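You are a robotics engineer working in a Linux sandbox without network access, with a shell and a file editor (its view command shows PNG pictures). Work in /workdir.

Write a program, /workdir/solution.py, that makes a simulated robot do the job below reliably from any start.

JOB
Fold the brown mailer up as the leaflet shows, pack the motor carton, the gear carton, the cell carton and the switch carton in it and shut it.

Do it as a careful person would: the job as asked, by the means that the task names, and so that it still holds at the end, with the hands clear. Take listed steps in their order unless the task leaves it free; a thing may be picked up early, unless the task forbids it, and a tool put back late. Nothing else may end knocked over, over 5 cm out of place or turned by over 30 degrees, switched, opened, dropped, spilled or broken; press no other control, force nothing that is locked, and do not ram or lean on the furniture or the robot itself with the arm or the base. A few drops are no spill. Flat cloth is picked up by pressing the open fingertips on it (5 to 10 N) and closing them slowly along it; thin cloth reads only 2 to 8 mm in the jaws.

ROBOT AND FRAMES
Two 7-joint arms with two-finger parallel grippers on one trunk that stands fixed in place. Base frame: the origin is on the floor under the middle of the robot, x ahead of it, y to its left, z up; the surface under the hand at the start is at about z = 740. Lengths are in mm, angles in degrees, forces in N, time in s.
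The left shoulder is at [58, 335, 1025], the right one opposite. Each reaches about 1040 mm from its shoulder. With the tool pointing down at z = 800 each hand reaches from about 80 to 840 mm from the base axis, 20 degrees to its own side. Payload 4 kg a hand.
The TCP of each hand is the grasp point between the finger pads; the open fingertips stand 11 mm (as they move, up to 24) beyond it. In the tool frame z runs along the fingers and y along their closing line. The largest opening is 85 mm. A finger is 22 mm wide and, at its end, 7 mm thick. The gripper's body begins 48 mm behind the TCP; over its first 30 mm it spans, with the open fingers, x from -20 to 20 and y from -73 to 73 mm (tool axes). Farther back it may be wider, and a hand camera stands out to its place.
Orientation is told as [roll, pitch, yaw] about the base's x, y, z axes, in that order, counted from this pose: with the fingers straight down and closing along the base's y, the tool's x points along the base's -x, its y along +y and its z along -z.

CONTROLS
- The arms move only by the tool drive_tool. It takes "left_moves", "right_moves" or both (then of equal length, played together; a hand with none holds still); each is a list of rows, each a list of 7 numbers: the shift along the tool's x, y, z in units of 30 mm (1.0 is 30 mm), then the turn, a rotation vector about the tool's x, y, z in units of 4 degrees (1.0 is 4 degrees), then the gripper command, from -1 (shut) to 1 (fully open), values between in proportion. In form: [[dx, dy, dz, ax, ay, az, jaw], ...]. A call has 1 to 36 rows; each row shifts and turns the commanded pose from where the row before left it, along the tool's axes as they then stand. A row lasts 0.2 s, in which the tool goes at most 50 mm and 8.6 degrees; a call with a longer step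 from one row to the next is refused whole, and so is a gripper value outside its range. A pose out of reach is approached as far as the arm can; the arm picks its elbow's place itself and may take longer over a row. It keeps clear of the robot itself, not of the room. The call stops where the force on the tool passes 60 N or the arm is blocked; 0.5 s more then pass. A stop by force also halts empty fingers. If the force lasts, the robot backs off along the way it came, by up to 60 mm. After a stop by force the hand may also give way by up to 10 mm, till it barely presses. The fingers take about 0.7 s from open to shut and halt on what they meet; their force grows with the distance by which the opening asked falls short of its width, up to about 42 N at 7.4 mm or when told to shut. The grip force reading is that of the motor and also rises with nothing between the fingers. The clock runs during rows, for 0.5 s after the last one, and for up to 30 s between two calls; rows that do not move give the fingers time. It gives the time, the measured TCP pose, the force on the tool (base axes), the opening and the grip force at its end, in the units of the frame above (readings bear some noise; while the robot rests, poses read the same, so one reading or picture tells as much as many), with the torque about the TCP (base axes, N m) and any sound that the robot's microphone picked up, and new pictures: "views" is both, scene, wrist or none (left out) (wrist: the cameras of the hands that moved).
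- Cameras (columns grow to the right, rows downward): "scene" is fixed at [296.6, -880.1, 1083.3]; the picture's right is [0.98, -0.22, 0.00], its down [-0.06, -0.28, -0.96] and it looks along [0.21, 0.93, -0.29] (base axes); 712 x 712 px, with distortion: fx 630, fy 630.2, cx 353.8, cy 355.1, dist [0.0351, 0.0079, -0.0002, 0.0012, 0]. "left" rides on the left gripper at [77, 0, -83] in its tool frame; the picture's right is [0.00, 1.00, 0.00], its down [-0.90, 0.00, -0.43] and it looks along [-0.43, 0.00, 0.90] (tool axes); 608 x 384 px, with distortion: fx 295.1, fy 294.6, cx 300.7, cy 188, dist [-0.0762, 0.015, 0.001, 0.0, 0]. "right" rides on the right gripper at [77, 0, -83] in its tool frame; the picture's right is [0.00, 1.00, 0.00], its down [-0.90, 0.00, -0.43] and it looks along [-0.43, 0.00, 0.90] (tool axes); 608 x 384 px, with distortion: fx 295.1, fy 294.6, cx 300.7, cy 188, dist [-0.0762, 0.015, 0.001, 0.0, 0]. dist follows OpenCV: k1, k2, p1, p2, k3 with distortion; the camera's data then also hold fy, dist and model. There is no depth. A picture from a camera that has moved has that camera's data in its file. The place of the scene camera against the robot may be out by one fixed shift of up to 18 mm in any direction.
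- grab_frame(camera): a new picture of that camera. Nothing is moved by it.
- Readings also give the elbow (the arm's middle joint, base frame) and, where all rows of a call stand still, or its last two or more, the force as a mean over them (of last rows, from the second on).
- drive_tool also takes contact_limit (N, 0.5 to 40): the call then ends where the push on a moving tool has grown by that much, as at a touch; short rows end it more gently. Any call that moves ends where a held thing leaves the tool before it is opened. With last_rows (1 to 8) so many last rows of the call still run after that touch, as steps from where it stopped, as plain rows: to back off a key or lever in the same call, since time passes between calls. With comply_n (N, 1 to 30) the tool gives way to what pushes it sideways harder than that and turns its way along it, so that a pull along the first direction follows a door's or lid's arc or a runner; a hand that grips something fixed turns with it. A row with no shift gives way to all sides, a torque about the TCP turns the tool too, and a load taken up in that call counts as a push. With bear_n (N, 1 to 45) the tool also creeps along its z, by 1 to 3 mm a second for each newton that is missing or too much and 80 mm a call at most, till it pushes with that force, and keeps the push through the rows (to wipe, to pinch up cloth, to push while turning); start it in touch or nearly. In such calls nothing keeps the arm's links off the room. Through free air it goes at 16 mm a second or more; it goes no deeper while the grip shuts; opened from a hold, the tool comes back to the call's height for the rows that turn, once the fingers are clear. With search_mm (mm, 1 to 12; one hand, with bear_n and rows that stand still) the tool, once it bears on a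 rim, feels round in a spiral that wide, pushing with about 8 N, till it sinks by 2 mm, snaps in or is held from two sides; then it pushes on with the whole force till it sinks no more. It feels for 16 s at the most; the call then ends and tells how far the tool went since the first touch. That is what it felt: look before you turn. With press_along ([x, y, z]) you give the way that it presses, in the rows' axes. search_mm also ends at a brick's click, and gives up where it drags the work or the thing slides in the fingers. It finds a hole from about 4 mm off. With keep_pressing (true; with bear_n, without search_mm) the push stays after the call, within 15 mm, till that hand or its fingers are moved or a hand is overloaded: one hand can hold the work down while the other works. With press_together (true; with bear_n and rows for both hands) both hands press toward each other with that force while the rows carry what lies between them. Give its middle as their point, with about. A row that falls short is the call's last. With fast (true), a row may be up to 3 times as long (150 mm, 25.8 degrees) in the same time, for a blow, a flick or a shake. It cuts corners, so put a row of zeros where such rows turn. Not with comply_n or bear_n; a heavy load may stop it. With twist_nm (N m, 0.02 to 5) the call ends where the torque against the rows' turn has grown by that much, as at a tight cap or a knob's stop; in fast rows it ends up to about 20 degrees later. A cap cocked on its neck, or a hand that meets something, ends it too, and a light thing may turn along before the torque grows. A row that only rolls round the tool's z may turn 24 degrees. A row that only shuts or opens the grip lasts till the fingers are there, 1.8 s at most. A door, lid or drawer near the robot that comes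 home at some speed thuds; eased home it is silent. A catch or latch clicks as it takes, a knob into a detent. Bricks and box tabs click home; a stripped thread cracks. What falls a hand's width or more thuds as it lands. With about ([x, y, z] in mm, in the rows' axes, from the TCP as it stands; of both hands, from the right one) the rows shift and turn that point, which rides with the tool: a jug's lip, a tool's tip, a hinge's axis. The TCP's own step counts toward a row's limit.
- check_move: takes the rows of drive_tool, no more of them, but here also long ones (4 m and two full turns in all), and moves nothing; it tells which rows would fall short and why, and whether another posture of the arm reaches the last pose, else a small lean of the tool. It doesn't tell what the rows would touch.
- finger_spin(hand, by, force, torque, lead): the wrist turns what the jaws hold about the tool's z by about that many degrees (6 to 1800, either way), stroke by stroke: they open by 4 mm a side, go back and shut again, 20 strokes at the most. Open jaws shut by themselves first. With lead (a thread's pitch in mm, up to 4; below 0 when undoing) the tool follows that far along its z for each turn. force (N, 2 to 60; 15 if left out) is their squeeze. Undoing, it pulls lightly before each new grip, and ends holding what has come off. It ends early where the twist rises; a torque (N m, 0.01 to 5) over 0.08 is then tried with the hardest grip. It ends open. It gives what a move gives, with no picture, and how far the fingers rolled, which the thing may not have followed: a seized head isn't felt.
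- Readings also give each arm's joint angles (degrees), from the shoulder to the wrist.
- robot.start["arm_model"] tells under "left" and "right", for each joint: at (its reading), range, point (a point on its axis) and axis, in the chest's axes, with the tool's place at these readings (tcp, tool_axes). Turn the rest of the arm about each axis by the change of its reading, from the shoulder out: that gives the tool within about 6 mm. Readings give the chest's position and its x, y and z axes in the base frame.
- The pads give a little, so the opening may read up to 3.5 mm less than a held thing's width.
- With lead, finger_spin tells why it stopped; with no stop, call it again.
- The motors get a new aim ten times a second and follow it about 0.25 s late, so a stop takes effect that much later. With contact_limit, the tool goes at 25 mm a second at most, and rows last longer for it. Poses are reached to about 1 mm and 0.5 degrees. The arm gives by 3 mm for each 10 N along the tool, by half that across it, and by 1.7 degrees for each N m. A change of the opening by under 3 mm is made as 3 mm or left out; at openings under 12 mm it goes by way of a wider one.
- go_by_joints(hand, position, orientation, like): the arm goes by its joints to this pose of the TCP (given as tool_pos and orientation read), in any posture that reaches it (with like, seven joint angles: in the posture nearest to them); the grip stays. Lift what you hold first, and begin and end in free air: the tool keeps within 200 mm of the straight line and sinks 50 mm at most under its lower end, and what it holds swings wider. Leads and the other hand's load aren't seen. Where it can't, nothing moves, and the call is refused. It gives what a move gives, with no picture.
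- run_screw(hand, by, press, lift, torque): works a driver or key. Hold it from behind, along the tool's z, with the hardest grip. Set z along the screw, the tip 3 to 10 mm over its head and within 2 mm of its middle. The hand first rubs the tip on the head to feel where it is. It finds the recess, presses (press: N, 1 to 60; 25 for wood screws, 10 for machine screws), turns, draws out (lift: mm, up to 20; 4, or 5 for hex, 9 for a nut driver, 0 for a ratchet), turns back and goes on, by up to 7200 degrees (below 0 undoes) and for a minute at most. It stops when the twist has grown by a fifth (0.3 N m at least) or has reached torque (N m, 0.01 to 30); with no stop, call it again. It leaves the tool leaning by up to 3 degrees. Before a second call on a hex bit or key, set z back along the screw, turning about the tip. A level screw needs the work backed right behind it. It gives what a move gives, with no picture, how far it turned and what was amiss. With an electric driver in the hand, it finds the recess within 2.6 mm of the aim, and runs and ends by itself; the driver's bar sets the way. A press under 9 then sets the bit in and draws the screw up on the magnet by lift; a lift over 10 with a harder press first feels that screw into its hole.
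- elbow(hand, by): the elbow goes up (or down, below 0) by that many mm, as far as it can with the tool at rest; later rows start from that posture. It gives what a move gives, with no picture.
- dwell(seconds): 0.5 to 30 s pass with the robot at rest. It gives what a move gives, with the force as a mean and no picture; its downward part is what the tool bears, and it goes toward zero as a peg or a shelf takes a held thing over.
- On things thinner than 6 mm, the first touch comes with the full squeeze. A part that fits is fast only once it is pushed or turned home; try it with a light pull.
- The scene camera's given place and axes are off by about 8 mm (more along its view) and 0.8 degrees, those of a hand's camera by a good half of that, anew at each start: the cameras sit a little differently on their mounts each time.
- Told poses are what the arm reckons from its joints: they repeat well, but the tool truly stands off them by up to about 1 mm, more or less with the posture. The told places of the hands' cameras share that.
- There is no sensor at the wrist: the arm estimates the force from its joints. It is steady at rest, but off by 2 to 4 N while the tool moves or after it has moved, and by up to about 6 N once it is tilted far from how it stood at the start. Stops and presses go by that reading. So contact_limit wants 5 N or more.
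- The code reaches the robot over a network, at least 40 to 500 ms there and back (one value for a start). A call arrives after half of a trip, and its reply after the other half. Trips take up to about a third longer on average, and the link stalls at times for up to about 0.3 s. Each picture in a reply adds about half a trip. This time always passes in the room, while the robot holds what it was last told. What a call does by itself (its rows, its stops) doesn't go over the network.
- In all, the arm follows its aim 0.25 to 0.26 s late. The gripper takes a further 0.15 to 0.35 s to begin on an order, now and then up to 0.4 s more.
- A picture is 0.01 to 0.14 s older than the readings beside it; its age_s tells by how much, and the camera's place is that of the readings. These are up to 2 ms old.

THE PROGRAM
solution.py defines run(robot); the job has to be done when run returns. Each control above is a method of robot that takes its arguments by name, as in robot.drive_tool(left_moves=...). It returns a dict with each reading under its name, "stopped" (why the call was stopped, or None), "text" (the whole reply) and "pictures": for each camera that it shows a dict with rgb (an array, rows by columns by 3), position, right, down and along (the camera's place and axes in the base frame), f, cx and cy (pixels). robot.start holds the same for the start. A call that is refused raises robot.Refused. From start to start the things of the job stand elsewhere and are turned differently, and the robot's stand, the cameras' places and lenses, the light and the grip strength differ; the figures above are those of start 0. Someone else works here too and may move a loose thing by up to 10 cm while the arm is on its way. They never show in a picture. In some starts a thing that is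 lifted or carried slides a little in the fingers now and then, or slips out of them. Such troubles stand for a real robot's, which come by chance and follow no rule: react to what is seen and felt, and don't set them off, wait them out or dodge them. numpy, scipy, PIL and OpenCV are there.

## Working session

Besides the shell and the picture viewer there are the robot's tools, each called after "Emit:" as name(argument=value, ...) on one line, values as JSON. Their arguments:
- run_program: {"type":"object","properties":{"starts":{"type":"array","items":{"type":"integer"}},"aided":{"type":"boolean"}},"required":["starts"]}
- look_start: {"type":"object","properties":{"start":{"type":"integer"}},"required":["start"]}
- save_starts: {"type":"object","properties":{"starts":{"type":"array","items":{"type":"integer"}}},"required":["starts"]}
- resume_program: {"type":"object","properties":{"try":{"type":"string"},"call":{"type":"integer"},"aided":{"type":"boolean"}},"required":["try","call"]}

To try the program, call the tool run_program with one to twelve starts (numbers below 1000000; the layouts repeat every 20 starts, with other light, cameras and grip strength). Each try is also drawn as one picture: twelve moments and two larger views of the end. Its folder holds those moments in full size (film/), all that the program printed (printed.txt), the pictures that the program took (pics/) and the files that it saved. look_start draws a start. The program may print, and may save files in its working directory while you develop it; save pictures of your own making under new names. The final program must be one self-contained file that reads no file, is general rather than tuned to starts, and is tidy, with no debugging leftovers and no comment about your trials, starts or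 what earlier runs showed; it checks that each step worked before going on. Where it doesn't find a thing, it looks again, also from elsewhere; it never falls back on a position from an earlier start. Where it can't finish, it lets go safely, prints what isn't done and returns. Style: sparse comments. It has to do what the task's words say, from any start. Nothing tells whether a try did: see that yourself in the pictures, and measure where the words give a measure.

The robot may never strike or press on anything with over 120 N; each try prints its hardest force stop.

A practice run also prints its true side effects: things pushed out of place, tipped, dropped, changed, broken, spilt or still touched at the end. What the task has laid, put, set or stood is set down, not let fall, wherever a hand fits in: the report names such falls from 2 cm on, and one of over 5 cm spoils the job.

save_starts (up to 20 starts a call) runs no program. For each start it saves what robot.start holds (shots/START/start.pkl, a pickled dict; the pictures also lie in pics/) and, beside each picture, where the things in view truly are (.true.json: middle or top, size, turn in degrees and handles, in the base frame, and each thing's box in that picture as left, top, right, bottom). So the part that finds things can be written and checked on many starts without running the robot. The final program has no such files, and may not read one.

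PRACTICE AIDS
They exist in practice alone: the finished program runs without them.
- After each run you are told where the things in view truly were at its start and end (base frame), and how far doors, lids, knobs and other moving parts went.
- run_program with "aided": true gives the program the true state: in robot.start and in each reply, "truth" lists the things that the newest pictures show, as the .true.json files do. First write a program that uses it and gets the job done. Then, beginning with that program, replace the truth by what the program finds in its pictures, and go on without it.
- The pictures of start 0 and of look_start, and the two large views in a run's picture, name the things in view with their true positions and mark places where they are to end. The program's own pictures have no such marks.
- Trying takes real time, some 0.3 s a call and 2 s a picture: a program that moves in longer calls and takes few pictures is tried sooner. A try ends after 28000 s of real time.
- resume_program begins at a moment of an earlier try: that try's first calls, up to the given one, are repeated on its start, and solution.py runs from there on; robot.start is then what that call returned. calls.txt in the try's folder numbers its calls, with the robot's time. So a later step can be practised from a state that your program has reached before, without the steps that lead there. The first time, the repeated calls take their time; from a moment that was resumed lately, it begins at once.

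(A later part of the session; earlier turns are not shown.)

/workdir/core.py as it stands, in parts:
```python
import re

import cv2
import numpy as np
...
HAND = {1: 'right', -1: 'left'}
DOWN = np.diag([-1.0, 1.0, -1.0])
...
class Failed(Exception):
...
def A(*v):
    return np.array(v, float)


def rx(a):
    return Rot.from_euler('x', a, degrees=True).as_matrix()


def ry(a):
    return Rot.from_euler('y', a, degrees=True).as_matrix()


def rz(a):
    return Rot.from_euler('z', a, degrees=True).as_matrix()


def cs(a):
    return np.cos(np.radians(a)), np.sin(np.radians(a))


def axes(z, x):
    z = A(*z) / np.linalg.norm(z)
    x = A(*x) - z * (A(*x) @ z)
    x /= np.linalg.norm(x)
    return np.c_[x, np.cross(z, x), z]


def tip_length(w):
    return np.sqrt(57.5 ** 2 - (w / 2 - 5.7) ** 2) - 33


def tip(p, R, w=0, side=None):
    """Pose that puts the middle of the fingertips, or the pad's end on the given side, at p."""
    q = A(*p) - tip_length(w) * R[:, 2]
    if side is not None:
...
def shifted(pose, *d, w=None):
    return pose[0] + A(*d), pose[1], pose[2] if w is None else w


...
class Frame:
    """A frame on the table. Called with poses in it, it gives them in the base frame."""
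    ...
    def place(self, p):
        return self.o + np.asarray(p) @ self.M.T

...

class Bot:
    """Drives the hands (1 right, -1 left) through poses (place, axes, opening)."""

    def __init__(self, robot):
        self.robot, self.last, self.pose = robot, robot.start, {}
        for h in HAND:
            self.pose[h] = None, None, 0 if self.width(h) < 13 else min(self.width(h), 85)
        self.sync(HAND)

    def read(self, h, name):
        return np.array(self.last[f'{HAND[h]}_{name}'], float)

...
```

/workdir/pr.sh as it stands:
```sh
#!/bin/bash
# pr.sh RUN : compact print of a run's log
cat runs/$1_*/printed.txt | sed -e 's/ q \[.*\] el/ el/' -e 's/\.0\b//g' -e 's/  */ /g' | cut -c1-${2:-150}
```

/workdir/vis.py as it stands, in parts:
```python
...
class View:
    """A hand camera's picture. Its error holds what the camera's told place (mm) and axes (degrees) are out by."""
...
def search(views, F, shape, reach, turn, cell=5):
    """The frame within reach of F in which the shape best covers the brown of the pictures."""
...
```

```bash
cd /workdir && ./pr.sh 030 130 | head -64; ./pr.sh 027 140 | head -50
```

```text
 a [491, -37, 742] -90 0 bw=89 fw=89 lwt=85 rbe=90 rfe=90 riw=94 row=90 rwt=86
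 a [491, -37, 741] -90 0 bw=89 fw=89 lfe=90 liw=94 low=90 lwt=85 rbe=90 rfe=90 riw=94 row=90 rwt=86
switch l t 334.4 at [719.1 231.2 774.3] err [0.2 0.1 0.3] F [-0.6 1.4 0.9] w 33.9 el 294
up l t 336.1 at [719.6 231.3 859.4] err [0.7 0.2 0.4] F [ 0.5 -0.4 0.1] w 33.9 el 294
 switch0 [491, -37, 741] -90 0 bw=89 fw=89 lfe=90 liw=94 low=90 lwt=85 rbe=90 rfe=90 riw=94 row=90 rwt=86
 switch1 [491, -37, 741] -90 0 bw=89 fw=89 lfe=90 liw=94 low=90 lwt=85 rbe=90 rfe=90 riw=93 row=90 rwt=86
down l t 345.7 at [506.7 -65.1 773.4] err [0.2 0.9 1.9] F [1.5 1.9 4. ] w 33.9 el 195
 switch2 [491, -39, 741] -90 0 bw=89 fw=89 lfe=90 liw=94 low=90 lwt=85 rbe=90 rfe=90 riw=93 row=90 rwt=86
 switch3 [491, -39, 741] -90 0 bw=89 fw=89 lfe=90 liw=94 low=90 lwt=85 rbe=90 rfe=90 riw=93 row=90 rwt=86
motor [-291. 143.5 15. ] -105; switch [52. 21.5 12. ] -177; gear [375. 141.5 14. ] -84; cell [385. 53.5 13. ] -88; 
motor l t 364 at [632.3 247. 774.4] err [-0.2 -0.3 0.6] F [-0.2 0.3 0.9] w 36 el 289
up l t 366.3 at [631.9 247.1 859.6] err [-0.6 -0.2 0.8] F [-0.1 1.7 0.2] w 36 el 297
 motor0 [491, -39, 741] -90 0 bw=89 fw=89 lfe=90 liw=94 low=90 lwt=85 rbe=90 rfe=90 riw=93 row=90 rwt=86
 motor1 [491, -39, 741] -90 0 bw=89 fw=89 lfe=90 liw=94 low=90 lwt=85 rbe=90 rfe=90 riw=93 row=90 rwt=86
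down l t 375.1 at [504.6 -10.1 784.9] err [-1. -0.1 13.6] F [-4.9 5.1 23.3] w 36 el 204
 motor2 [490, -34, 741] -90 0 bw=89 fw=89 lfe=90 liw=94 low=90 lwt=85 rbe=90 rfe=90 riw=93 row=90 rwt=86
 motor3 [490, -34, 741] -90 0 bw=89 fw=89 lfe=90 liw=94 low=90 lwt=85 rbe=90 rfe=90 riw=93 row=90 rwt=86
motor [-53. 19.5 14. ] -180; switch [48. 18.5 12. ] -178; gear [375. 141.5 14. ] -84; cell [385. 53.5 13. ] -88; 
gear r t 396 at [ 631.1 -407.2 774.1] err [-0.3 -0.1 0.3] F [-0.4 -0.7 -0.6] w 36 el -298
up r t 397.7 at [ 631.4 -406.6 858.7] err [ 0. 0.5 -0.1] F [ 0.1 0.9 -1.8] w 36 el -307
 gear0 [490, -34, 741] -90 0 bw=89 fw=89 lfe=90 liw=94 low=90 lwt=85 rbe=90 rfe=90 riw=93 row=90 rwt=86
 gear1 [490, -34, 741] -90 0 bw=89 fw=89 lfe=90 liw=94 low=90 lwt=85 rbe=90 rfe=90 riw=93 row=90 rwt=86
down r t 407.3 at [505.9 -38.2 773.3] err [-0.7 -0.2 2. ] F [ 0. -1.5 4.7] w 36 el -162
 gear2 [490, -34, 741] -90 0 bw=89 fw=89 lfe=90 liw=94 low=90 lwt=85 rbe=90 rfe=90 riw=93 row=90 rwt=86
 gear3 [490, -34, 741] -90 0 bw=89 fw=89 lfe=90 liw=94 low=90 lwt=85 rbe=90 rfe=90 riw=93 row=90 rwt=86
motor [-54. 19.5 14. ] -179; switch [54. 18.5 12. ] -178; gear [ 0. 21.5 13. ] 0; cell [385. 53.5 13. ] -88; 
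cell r t 435.1 at [ 544.2 -422.8 771.4] err [0.2 0.2 0.4] F [ 0. 0.3 -1.7] w 56 el -316
up r t 436.9 at [ 543.9 -423.3 855.6] err [-0.1 -0.3 -0.4] F [-0.9 -0.4 -2.3] w 56 el -306
 cell0 [490, -34, 741] -90 0 bw=89 fw=89 lfe=90 liw=94 low=90 lwt=85 rbe=90 rfe=90 riw=93 row=90 rwt=86
 cell1 [490, -34, 741] -90 0 bw=89 fw=89 lfe=90 liw=94 low=90 lwt=85 rbe=90 rfe=90 riw=93 row=90 rwt=86
down r t 444.5 at [465.1 -37.1 770.4] err [1.6 0.9 1.9] F [-0.1 -0.6 3.1] w 56 el 3
 cell2 [490, -34, 741] -90 0 bw=89 fw=89 lfe=90 liw=94 low=90 lwt=85 rbe=90 rfe=90 riw=93 row=90 rwt=86
 cell3 [490, -34, 741] -90 0 bw=89 fw=89 lfe=90 liw=94 low=90 lwt=85 rbe=90 rfe=90 riw=93 row=90 rwt=86
motor [-54. 19.5 14. ] -179; switch [54. 18.5 12. ] -178; gear [ 0. 21.5 13. ] 0; cell [ -0. -25.5 12. ] -90; 
front l t 471.1 at [433.7 24.4 790.9] err [-0.3 0.2 -0.3] F [ 1.4 0.1 -0.1] w 3.1 el 317
tuck r t 481.8 at [ 546.9 -110.4 935.7] err [-0.1 -0.2 0. ] F [-0.9 -0.7 -0.4] w 3.1 el -385
 t1 [490, -34, 742] -90 0 bw=89 fw=90 lfe=90 liw=94 low=90 lwt=85 rbe=90 rfe=90 riw=93 row=90 rwt=86 tf=90
 r t 487.1 at [ 519.9 -110.1 909.4] err [-0.7 0.1 0.1] F [-1. -0.7 2.3] w 2.8 el -417
 t2 [490, -34, 742] -90 0 bw=89 fw=90 lfe=90 liw=94 low=90 lwt=85 rbe=90 rfe=90 riw=93 row=90 rwt=86 tf=90
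wing r t 500.3 at [ 547.1 -155. 890. ] err [ 0.1 -0.8 0.1] F [-0.4 0.1 -0.3] w 2.8 el -342
wing l t 509.5 at [547.1 77.8 890.7] err [ 0.1 -0.4 0.8] F [ 0.2 0.3 -0.5] w 2.8 el 339
 g11 [492, -38, 741] -88 0 bw=89 fw=90 lfe=90 liw=94 llw=-2 low=90 lwt=85 rbe=90 rfe=90 riw=93 rlw=120 row=90 rwt=86 tf=23
 r t 516.1 at [511.6 -92.5 890.1] err [-1.6 3.2 0.2] F [-2.3 4.9 1.1] w 3.1 el -29
 g1-1 [491, -41, 742] -87 0 bw=89 fw=90 lfe=90 liw=94 llw=117 low=90 lwt=85 rbe=90 rfe=90 riw=93 rlw=64 row=90 rwt=86 tf=21
 l t 525.8 at [512.4 21.1 891.2] err [-0.8 1.4 1.3] F [-2.2 4.5 2.4] w 2.8 el 20
 v0 [491, -39, 741] -87 0 bw=89 fw=90 lfe=90 liw=94 llw=56 low=90 lwt=85 rbe=90 rfe=90 riw=93 rlw=63 row=90 rwt=86 tf=36
 v1 [491, -41, 742] -87 0 bw=89 fw=90 lfe=90 liw=94 llw=88 low=90 lwt=85 rbe=90 rfe=90 riw=93 rlw=94 row=90 rwt=86 tf=36
 r t 549.3 at [ 560.7 -116.9 901.4] err [ 0.6 -3.7 2.8] F [-3.5 -7.4 3. ] w 35.7 el -308
 l t 549.3 at [561.3 40.9 902.3] err [1.2 3.7 3.7] F [-0.7 8.3 4.4] w 35.7 el 268
 v2 [491, -40, 741] -87 0 bw=89 fw=90 lfe=90 liw=94 llw=88 low=90 lwt=85 l=31 rbe=90 rfe=90 riw=93 rlw=96 row=90 rwt=86 tf=36
 r t 552.5 at [ 506.2 -117.6 888.4] err [ 1.5 -4.4 -0.5] F [ 1.2 -5.1 -0.9] w 36 el -304
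 l t 552.5 at [505.6 39.8 889.6] err [0.9 2.6 0.7] F [0.9 6.4 2.2] w 35.7 el 259
 v3 [489, -39, 741] -88 0 bw=89 fw=90 lfe=90 liw=94 llw=88 low=90 lwt=85 l=51 rbe=90 rfe=90 riw=93 rlw=96 row=90 rwt=86 tf=36
 r t 554.7 at [ 483.5 -117.9 869.5] err [ 0.8 -3.7 0.3] F [ 1. -4. 0.] w 35.7 el -308
 l t 554.7 at [484.3 39.8 870.6] err [1.6 1.6 1.4] F [1.8 5. 1.8] w 35.3 el 262
 v4 [483, -39, 741] -89 0 bw=89 fw=90 lfe=90 liw=94 llw=88 low=90 lwt=85 l=51 rbe=90 rfe=90 riw=93 rlw=88 row=90 rwt=86 tf=36
 r t 564 at [ 462.6 -121.1 840.4] err [ 0. -0.9 0.3] F [-1. 2. 0.9] w 35.3 el -311
 l t 564 at [462.4 42.9 840.3] err [-0.2 -1.3 0.2] F [ 0.6 -0.2 -0.1] w 34.6 el 265
 v5 [482, -40, 741] -89 0 bw=89 fw=90 lfe=90 liw=94 llw=88 low=90 lwt=85 l=45 rbe=90 rfe=90 riw=93 rlw=88 row=90 rwt=86 tf=36
 l t 572.5 at [491. 64.1 818.2] err [0. 0. 0.] F [-2.2 1.3 12.4] w 0 el 258
 k0 [482, -46, 741] -90 0 bw=91 fw=90 lfe=90 liw=94 llw=88 low=90 lwt=85 l=45 rbe=90 rfe=90 riw=93 rlw=88 row=90 rwt=86 tf=41
 k1 [489, -47, 741] -91 0 bw=91 fw=90 lfe=90 liw=94 llw=88 low=90 lwt=85 l=53 rbe=90 rfe=90 riw=93 rlw=88 row=90 rwt=86 tf=59
 r t 589 at [448. -37.1 875.8] err [ 0.4 0.9 -0.4] F [-3.1 -0.3 0.9] w 45.1 el -286
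 k2 [519, -48, 741] -91 0 bw=91 fw=90 lfe=90 liw=94 llw=88 low=90 lwt=85 l=61 rbe=90 rfe=90 riw=93 rlw=88 row=90 rwt=86 tf=60
 q1 [491, -42, 741] -90 0 bw=71 fw=88 lbe=67 lfe=83 low=39 rbe=90 rfe=85 row=46
 r t 178.6 at [ 490.7 -125.5 813.1] err [0. 0. 0.] F [ 1.1 -3.4 12.3] w 65.5 el -309
 q2 [491, -42, 741] -90 0 bw=90 fw=89 lbe=67 lfe=83 low=39 l=-9 rbe=91 rfe=86 row=46
 q3 [491, -41, 741] -90 0 bw=90 fw=89 lbe=89 lfe=89 low=36 l=-9 rbe=91 rfe=87 row=46
 l t 194.4 at [485.6 44.5 782.4] err [-0.5 -2.3 0.6] F [ 0.7 -1.5 0.7] w 3.1 el 286
STOP 196.1 stopped in row 3 (right hand): the held thing left the tool; the commanded pose is now the
 q4 [491, -38, 742] -90 0 bw=89 fw=88 lbe=90 lfe=90 low=36 l=-9 rbe=91 rfe=87 row=46
 s1_2 [491, -38, 742] -90 0 bw=89 fw=88 lbe=90 lfe=90 low=36 l=-9 rbe=90 rfe=90 riw=2 row=90 rwt=4
 r t 212.8 at [ 490.6 -157.8 811.5] err [ 0.6 -0.6 0. ] F [ 0. -2. -0.4] w 50.8 el -296
 s1_3 [491, -37, 741] -90 0 bw=89 fw=88 lbe=91 lfe=91 low=37 l=-9 rbe=90 rfe=90 riw=9 row=90 rwt=67
 r t 215.3 at [ 489.9 -128.8 803.2] err [-0.1 -0.2 0.5] F [-0.4 -0.8 1.2] w 51.1 el -234
 s1_4 [491, -38, 742] -90 0 bw=89 fw=88 lbe=90 lfe=90 low=37 l=-9 rbe=90 rfe=90 riw=17 row=90 rwt=100
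 r t 218.8 at [ 490.2 -121.2 800.2] err [0.2 0.5 1.9] F [ 0.2 -1.3 4.6] w 38.1 el -143
 s1_5 [491, -39, 742] -90 0 bw=89 fw=88 lbe=90 lfe=90 low=37 l=-9 rbe=90 rfe=90 riw=55 row=90 rwt=99
 r t 222.4 at [ 490.2 -112.8 777.5] err [0.2 0.1 0.4] F [0.5 0.5 2.3] w 30.8 el -39
 s1_6 [491, -38, 742] -90 1 bw=89 fw=88 lbe=90 lfe=90 low=37 l=-9 rbe=89 rfe=89 riw=93 row=89 rwt=77
 r t 225.9 at [ 490.4 -120.5 781.6] err [ 0.4 -0.2 -0.1] F [ 0.2 0.3 -2. ] w 17.1 el -60
 s1_6_15 [491, -40, 742] -90 0 bw=89 fw=88 lbe=89 lfe=89 low=37 l=-9 rbe=90 rfe=90 riw=97 row=90 rwt=73
 r t 229.1 at [ 490.6 -120.3 780.9] err [0.6 1.4 2. ] F [-1.4 2.5 2.7] w 18.5 el -36
 s1_6_13 [492, -40, 741] -90 0 bw=89 fw=88 lbe=89 lfe=89 low=37 l=-9 rbe=90 rfe=90 riw=104 row=90 rwt=70
 r t 231.2 at [ 491.1 -121.7 780.6] err [1.1 0.7 4.1] F [-0.8 2.2 6.9] w 17.8 el -17
 s1_6_12 [492, -39, 741] -90 0 bw=89 fw=88 lbe=89 lfe=89 low=37 l=-9 rbe=90 rfe=90 riw=109 row=90 rwt=69
 r t 233.4 at [ 491.3 -122.4 779.8] err [1.3 0.6 4.5] F [-2. -0.2 8.9] w 17.1 el 2
 s1_6_11 [492, -39, 741] -90 0 bw=89 fw=88 lbe=89 lfe=89 low=37 l=-9 rbe=90 rfe=90 riw=101 row=90 rwt=80
 r t 235.6 at [ 491.3 -122.6 778.2] err [1.3 1.1 4.2] F [-0.3 2.6 8.2] w 17.8 el 21
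 s1_7 [491, -38, 742] -90 0 bw=89 fw=88 lbe=90 lfe=90 low=37 l=-9 rbe=90 rfe=90 riw=100 row=90 rwt=80
 s1_8 [491, -38, 741] -90 0 bw=89 fw=88 lbe=90 lfe=90 low=37 l=-9 rbe=90 rfe=90 riw=96 row=90 rwt=85
 r t 242.6 at [ 490.4 -122.1 824.6] err [0. 0. 0.] F [-3.4 -0.9 17. ] w 0 el -31
 s1_9 [491, -38, 742] -90 0 bw=89 fw=88 lbe=90 lfe=90 low=37 l=-9 rbe=90 rfe=90 riw=96 row=90 rwt=86
 r t 255.9 at [ 486.7 -122.8 777.1] err [0.6 0.1 0.3] F [2.2 0. 1.6] w 9.4 el -281
 w1 [491, -37, 742] -90 0 bw=89 fw=88 lbe=90 lfe=90 low=37 rbe=90 rfe=90 riw=94 row=90 rwt=87
 s-1_2 [491, -37, 742] -90 1 bw=89 fw=88 lbe=90 lfe=90 liw=3 low=90 lwt=5 rbe=90 rfe=90 riw=94 row=90 rwt=87
 l t 272.5 at [490.4 81.2 811.7] err [0.4 0.4 0.2] F [ 1. 1.4 -1. ] w 50.8 el 299
 s-1_3 [491, -38, 742] -90 0 bw=89 fw=88 lbe=90 lfe=90 liw=8 low=90 lwt=67 rbe=90 rfe=90 riw=94 row=90 rwt=87
 l t 275 at [490.2 52.7 803.5] err [0.2 0.5 0.8] F [1.3 2.7 1.3] w 50.8 el 246
 s-1_4 [491, -37, 742] -90 0 bw=89 fw=88 lbe=90 lfe=90 liw=15 low=90 lwt=100 rbe=90 rfe=90 riw=94 row=90 rwt=87
 l t 277.9 at [490.7 44.8 800.8] err [ 0.7 -0.5 2.5] F [0.1 0.8 3.9] w 37.4 el 152
 s-1_5 [491, -37, 742] -90 0 bw=89 fw=88 lbe=90 lfe=90 liw=54 low=90 lwt=99 rbe=90 rfe=90 riw=94 row=90 rwt=87
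 l t 280.9 at [491.1 36.5 778.8] err [1.1 0. 1.7] F [-0.2 0.6 3.2] w 31.1 el 3
 s-1_6 [490, -37, 742] -90 1 bw=89 fw=88 lbe=89 lfe=89 liw=90 low=89 lwt=79 rbe=90 rfe=90 riw=94 row=90 rwt=87
 l t 283.8 at [490.3 44.2 781.9] err [0.3 0.3 0.2] F [-0.2 0.6 -1.1] w 17.8 el 18
 s-1_6_15 [491, -36, 742] -90 0 bw=89 fw=88 lbe=90 lfe=90 liw=100 low=90 lwt=72 rbe=90 rfe=90 riw=94 row=90 rwt=87
 l t 287 at [490.5 44.3 781.6] err [ 0.5 -1. 2.7] F [-0.9 -1.8 3.7] w 18.5 el -10
 s-1_6_13 [491, -37, 741] -90 0 bw=89 fw=88 lbe=90 lfe=90 liw=106 low=90 lwt=69 rbe=90 rfe=90 riw=94 row=90 rwt=87
 l t 289.1 at [491. 45. 780.9] err [ 1. -1. 4.4] F [ 0.6 -0.5 6.4] w 17.1 el -30
 s-1_6_12 [491, -37, 742] -90 0 bw=89 fw=88 lbe=90 lfe=90 liw=110 low=90 lwt=69 rbe=90 rfe=90 riw=94 row=90 rwt=87
 l t 291.3 at [490.9 46. 780. ] err [ 0.9 -0.6 4.7] F [ 0.1 -0.5 10. ] w 16.8 el -47
 s-1_6_11 [491, -37, 741] -90 0 bw=89 fw=88 lbe=90 lfe=90 liw=103 low=90 lwt=78 rbe=90 rfe=90 riw=94 row=90 rwt=87
 l t 293.5 at [490.7 46.5 778.6] err [ 0.7 -0.8 4.6] F [ 0. -0.9 6.6] w 16.8 el -54
SOUND 295.9 ['heard: click, click']
```

```bash
cd /workdir && cp core.py vis.py st.py dev.py mock.py old/v2_ 2>/dev/null; mkdir -p old/v2 && cp core.py vis.py st.py dev.py mock.py old/v2/ && rm -f m[1-5].py
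python3 - <<'EOF'
s=open('core.py').read()
s=s.replace('''import re

import cv2''','''"""Folds the mailer blank into a box, packs the four cartons in it and shuts it.

A pose is (place, axes, opening). A hand h is 1 for the right and -1 for the left. The mailer's frame lies on
the table under the middle of its floor, with x to its right and y toward its lid.
"""
import re
from collections import defaultdict

import cv2''')
s=s.replace('''def rx(a):
    return Rot.from_euler('x', a, degrees=True).as_matrix()


def ry(a):
    return Rot.from_euler('y', a, degrees=True).as_matrix()


def rz(a):
    return Rot.from_euler('z', a, degrees=True).as_matrix()


def cs(a):
    return np.cos(np.radians(a)), np.sin(np.radians(a))
''','''def cs(a):
    return np.cos(np.radians(a)), np.sin(np.radians(a))


def rx(a):
    c, s = cs(a)
    return A((1, 0, 0), (0, c, -s), (0, s, c))


def ry(a):
    c, s = cs(a)
    return A((c, 0, s), (0, 1, 0), (-s, 0, c))


def rz(a):
    c, s = cs(a)
    return A((c, -s, 0), (s, c, 0), (0, 0, 1))
''')
i=s.index('class Bot:')
s=s[:i].rstrip()+'''

    def near(self, other, mm, degrees):
        return np.linalg.norm(self.o - other.o) < mm and abs(self.yaw - other.yaw) < degrees

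    def toward(self, other, n, pivot=(0, 110, 0)):
        """Frames from this one to the other, in which the pivot goes straight."""
        for t in np.linspace(0, 1, n):
            yaw = self.yaw + t * (other.yaw - self.yaw)
            x, y, z = (1 - t) * self.place(pivot) + t * other.place(pivot) - rz(yaw) @ pivot
            yield Frame(x, y, yaw, z)


class Bot:
    def __init__(self, robot):
        self.robot, self.last, self.clicks = robot, robot.start, 0
        self.home = Frame(490, 0, -90)
        self.camera_error = {h: np.zeros(6) for h in HAND}
        self.pose = {h: (*self.measured(h), min(self.width(h), 85)) for h in HAND}

    def call(self, control, **arguments):
        try:
            self.last = getattr(self.robot, control)(**arguments)
        except self.robot.Refused as why:
            self.sync(HAND)
            raise Failed(why)
        self.clicks += ''.join(re.findall('heard.*', self.last['text'])).count('click')
        return self.last

    def measured(self, h):
        turn = Rot.from_euler('xyz', self.last[HAND[h] + '_orientation'], degrees=True)
        return A(*self.last[HAND[h] + '_tool_pos']), turn.as_matrix() @ DOWN

    def width(self, h):
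        return float(self.last[HAND[h] + '_grip_width'])

    def check_grip(self, h, what, least, most):
        if not least <= self.width(h) <= most:
            raise Failed(f'{what} is not in the {HAND[h]} hand')

    def sync(self, hands):
        for h in hands:
            self.pose[h] = *self.measured(h), self.pose[h][2]

    def steps(self, ways, v, turn):
        now, out = {h: self.pose[h] for h in ways}, []
        for k in range(max(map(len, ways.values()))):
            to = {h: tuple(b if a is None else a for a, b in zip(way[min(k, len(way) - 1)], now[h]))
                  for h, way in ways.items()}
            rv = {h: Rot.from_matrix(now[h][1].T @ to[h][1]).as_rotvec() for h in ways}
            n = int(np.ceil(max(max(np.linalg.norm(to[h][0] - now[h][0]) / v,
                                    np.degrees(np.linalg.norm(rv[h])) / turn, 1e-3) for h in ways)))
            for t in np.arange(1, n + 1) / n:
                out.append({h: (now[h][0] + t * (to[h][0] - now[h][0]),
                                now[h][1] @ Rot.from_rotvec(t * rv[h]).as_matrix(),
                                now[h][2] + t * (to[h][2] - now[h][2])) for h in ways})
            now = to
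        return out

    def send(self, steps, **options):
        rows = defaultdict(list)
        for step in steps:
            for h, (p, R, w) in step.items():
                q, Q, _ = self.pose[h]
                turn = Rot.from_matrix(Q.T @ R).as_rotvec(degrees=True)
                row = np.r_[Q.T @ (p - q) / 30, turn / 4, np.clip(w / 42.5 - 1, -1, 1)]
                rows[HAND[h] + '_moves'].append(row.tolist())
                self.pose[h] = p, R, w
        return self.call('drive_tool', **rows, **options)['stopped']

    def go(self, h, way=None, v=45, turn=8.5, **options):
        """Follows one hand's way, or a dict of ways, by v mm and turn degrees a row. False if a touch ended it."""
        ways = h if way is None else {h: way}
        todo, stops = self.steps(ways, v, turn), 0
        while todo:
            why = self.send(todo[:36], **options)
            if not why:
                todo = todo[36:]
                if any(np.linalg.norm(self.measured(h)[0] - self.pose[h][0]) > 40 for h in ways):
                    self.sync(ways)
                    raise Failed('a hand fell short of its way')
                continue
            self.sync(HAND)
            row, stops = re.search(r'row (\\d+)', why), stops + 1
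            if stops > 4 or not row or not re.search('left the tool|blocked', why):
                if 'contact_limit' in options:
                    return False
                raise Failed(why)
            todo = todo[min(int(row.group(1)), len(todo)) - 1:]
            todo = self.steps({h: [step[h] for step in todo] for h in ways}, v * 1.05, 8.55)
        if 'bear_n' in options:
            self.sync(ways)
        return True

    def by(self, h, *d, w=None):
        return [shifted(self.pose[h], *d, w=w)]

    def posture(self, h, p, R, inward):
        """Joint angles for a pose, with the upper arm turned in by so much and the wrist unflipped."""
        model, chest = self.robot.start['arm_model'][HAND[h]], A(*self.robot.start['chest position'])

        def tool(q):
            Q, t = np.eye(3), chest
            for point, axis, angle in zip(model['point'], model['axis'], np.radians(q - model['at'])):
                J = Rot.from_rotvec(A(*axis) * angle).as_matrix()
                t, Q = t + Q @ (point - J @ point), Q @ J
            return Q @ model['tcp'] + t, Q @ np.transpose(model['tool_axes'])

        def miss(rest, p, R):
            t, Q = tool(np.r_[inward, rest])
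            return np.r_[t - p, 200 * Rot.from_matrix(R.T @ Q).as_rotvec()]

        q = A(inward, 35, -15, 90, 10, 60, 70)
        p0, R0 = tool(q)
        turn = Rot.from_matrix(R0.T @ R).as_rotvec()
        for t in (0.25, 0.5, 0.75, 1):
            aim = p0 + t * (p - p0), R0 @ Rot.from_rotvec(t * turn).as_matrix()
            q[1:] = least_squares(miss, q[1:], args=aim, max_nfev=8).x
        return (q + 180) % 360 - 180

    def swing(self, h, F, pose, inward=0):
        """Goes to a pose in free air by the joints, so that the elbow stays up and off the room's walls."""
        (p, R, _), = F(pose)
        angles = Rot.from_matrix(R @ DOWN.T).as_euler('xyz', degrees=True)
        self.call('go_by_joints', hand=HAND[h], position=p.tolist(), orientation=angles.tolist(),
                  like=self.posture(h, p, R, inward).tolist())
        self.sync(HAND if self.last['stopped'] else [h])
        if np.linalg.norm(self.pose[h][0] - p) > 15:
            raise Failed(self.last['stopped'] or 'a hand fell short of its place')

    def wait(self, seconds):
        self.call('dwell', seconds=seconds)

    def view(self, h):
        picture = self.call('grab_frame', camera=HAND[h])['pictures'][HAND[h]]
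        return View(picture, self.camera_error[h], [(*self.measured(g), self.width(g)) for g in HAND])
'''
open('core.py','w').write(s)
EOF
python3 - <<'EOF'
import json
print(json.load(open('/workdir/runs/031_start14/k8.json')).keys())
import glob
print(glob.glob('/workdir/runs/030_start14/*')[:50])
d=json.load(open('/workdir/runs/030_start14/switch2.json')); t=d['truth']; t=t['things'] if isinstance(t,dict) else t
for x in t: print({k:v for k,v in x.items() if k in('name','now','centre','yaw','tilt')})
EOF
grep -n "grab_frame\|snap" lib.py | head -5; tail -5 runs/030_start14/calls.txt
```

```text
dict_keys(['position', 'right', 'down', 'along', 'f', 'cx', 'cy', 'fy', 'dist', 'model', 'age_s', 'truth'])
['/workdir/runs/030_start14/gear0.json', '/workdir/runs/030_start14/k0.json', '/workdir/runs/030_start14/cell3.png', '/workdir/runs/030_start14/k1.png', '/workdir/runs/030_start14/k6.png', '/workdir/runs/030_start14/v0.json', '/workdir/runs/030_start14/switch2.png', '/workdir/runs/030_start14/g1-1.png', '/workdir/runs/030_start14/k7.json', '/workdir/runs/030_start14/switch3.json', '/workdir/runs/030_start14/k8.png', '/workdir/runs/030_start14/k3.png', '/workdir/runs/030_start14/film', '/workdir/runs/030_start14/k4.png', '/workdir/runs/030_start14/gear3.json', '/workdir/runs/030_start14/cell0.json', '/workdir/runs/030_start14/a.json', '/workdir/runs/030_start14/switch1.png', '/workdir/runs/030_start14/v3.json', '/workdir/runs/030_start14/calls.txt', '/workdir/runs/030_start14/solution.py', '/workdir/runs/030_start14/k0.png', '/workdir/runs/030_start14/a.png', '/workdir/runs/030_start14/v0.png', '/workdir/runs/030_start14/v4.json', '/workdir/runs/030_start14/cell2.png', '/workdir/runs/030_start14/cell1.png', '/workdir/runs/030_start14/v1.png', '/workdir/runs/030_start14/k8.json',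 '/workdir/runs/030_start14/v2.png', '/workdir/runs/030_start14/v5.json', '/workdir/runs/030_start14/gear2.png', '/workdir/runs/030_start14/k5.json', '/workdir/runs/030_start14/k3.json', '/workdir/runs/030_start14/k2.json', '/workdir/runs/030_start14/gear1.png', '/workdir/runs/030_start14/motor2.json', '/workdir/runs/030_start14/motor3.png', '/workdir/runs/030_start14/g11.json', '/workdir/runs/030_start14/k1.json', '/workdir/runs/030_start14/switch1.json', '/workdir/runs/030_start14/v5.png', '/workdir/runs/030_start14/cell1.json', '/workdir/runs/030_start14/cell3.json', '/workdir/runs/030_start14/gear0.png', '/workdir/runs/030_start14/gear3.png', '/workdir/runs/030_start14/t2.png', '/workdir/runs/030_start14/v3.png', '/workdir/runs/030_start14/k4.json', '/workdir/runs/030_start14/cell0.png']
{'name': 'brown mailer', 'centre': [491.0, -39.0, 741.0], 'yaw': -90.0, 'tilt': 0}
{'name': 'motor carton', 'centre': [634.0, 253.0, 755.0], 'yaw': -105.0, 'tilt': 0}
{'name': 'brown mailer inside', 'yaw': -90.0}
{'name': 'gear carton', 'centre': [632.0, -413.0, 754.0], 'yaw': -84.0, 'tilt': 0}
{'name': 'cell carton', 'centre': [544.0, -423.0, 753.0], 'yaw': -88.0, 'tilt': 0}
{'name': 'switch carton', 'centre': [512.0, -90.0, 752.0], 'yaw': -177.0, 'tilt': 0}
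{'name': 'brown mailer lid', 'centre': [550.0, -39.0, 854.0], 'now': -1.1}
{'name': 'brown mailer tuck flap', 'centre': [552.0, -39.0, 935.0], 'now': 0.3}
{'name': 'brown mailer right wall top', 'centre': [491.0, -124.0, 800.0], 'now': 86.1}
{'name': 'brown mailer right lid wing', 'centre': [551.0, -137.0, 855.0], 'now': -1.3}
{'name': 'brown mailer front wall', 'centre': [434.0, -39.0, 770.0], 'now': 89.1}
{'name': 'brown mailer right inner wall', 'centre': [491.0, -120.0, 771.0], 'now': 93.1}
{'name': 'brown mailer back wall', 'centre': [548.0, -39.0, 771.0], 'now': 89.2}
{'name': 'brown mailer right outer wall', 'centre': [491.0, -128.0, 771.0], 'now': 89.5}
{'name': 'brown mailer right front ear', 'centre': [459.0, -124.0, 770.0], 'now': 89.5}
{'name': 'brown mailer left wall top', 'centre': [490.0, 46.0, 800.0], 'now': 85.3}
48:    def snap(s, cam, name):
49:        r = s.r.grab_frame(camera=cam); P = r['pictures'][cam]; s.note(r)
258 609.1 s grab_frame
259 610.6 s drive_tool
260 610.9 s grab_frame
261 622.0 s dwell
262 622.2 s grab_frame
```

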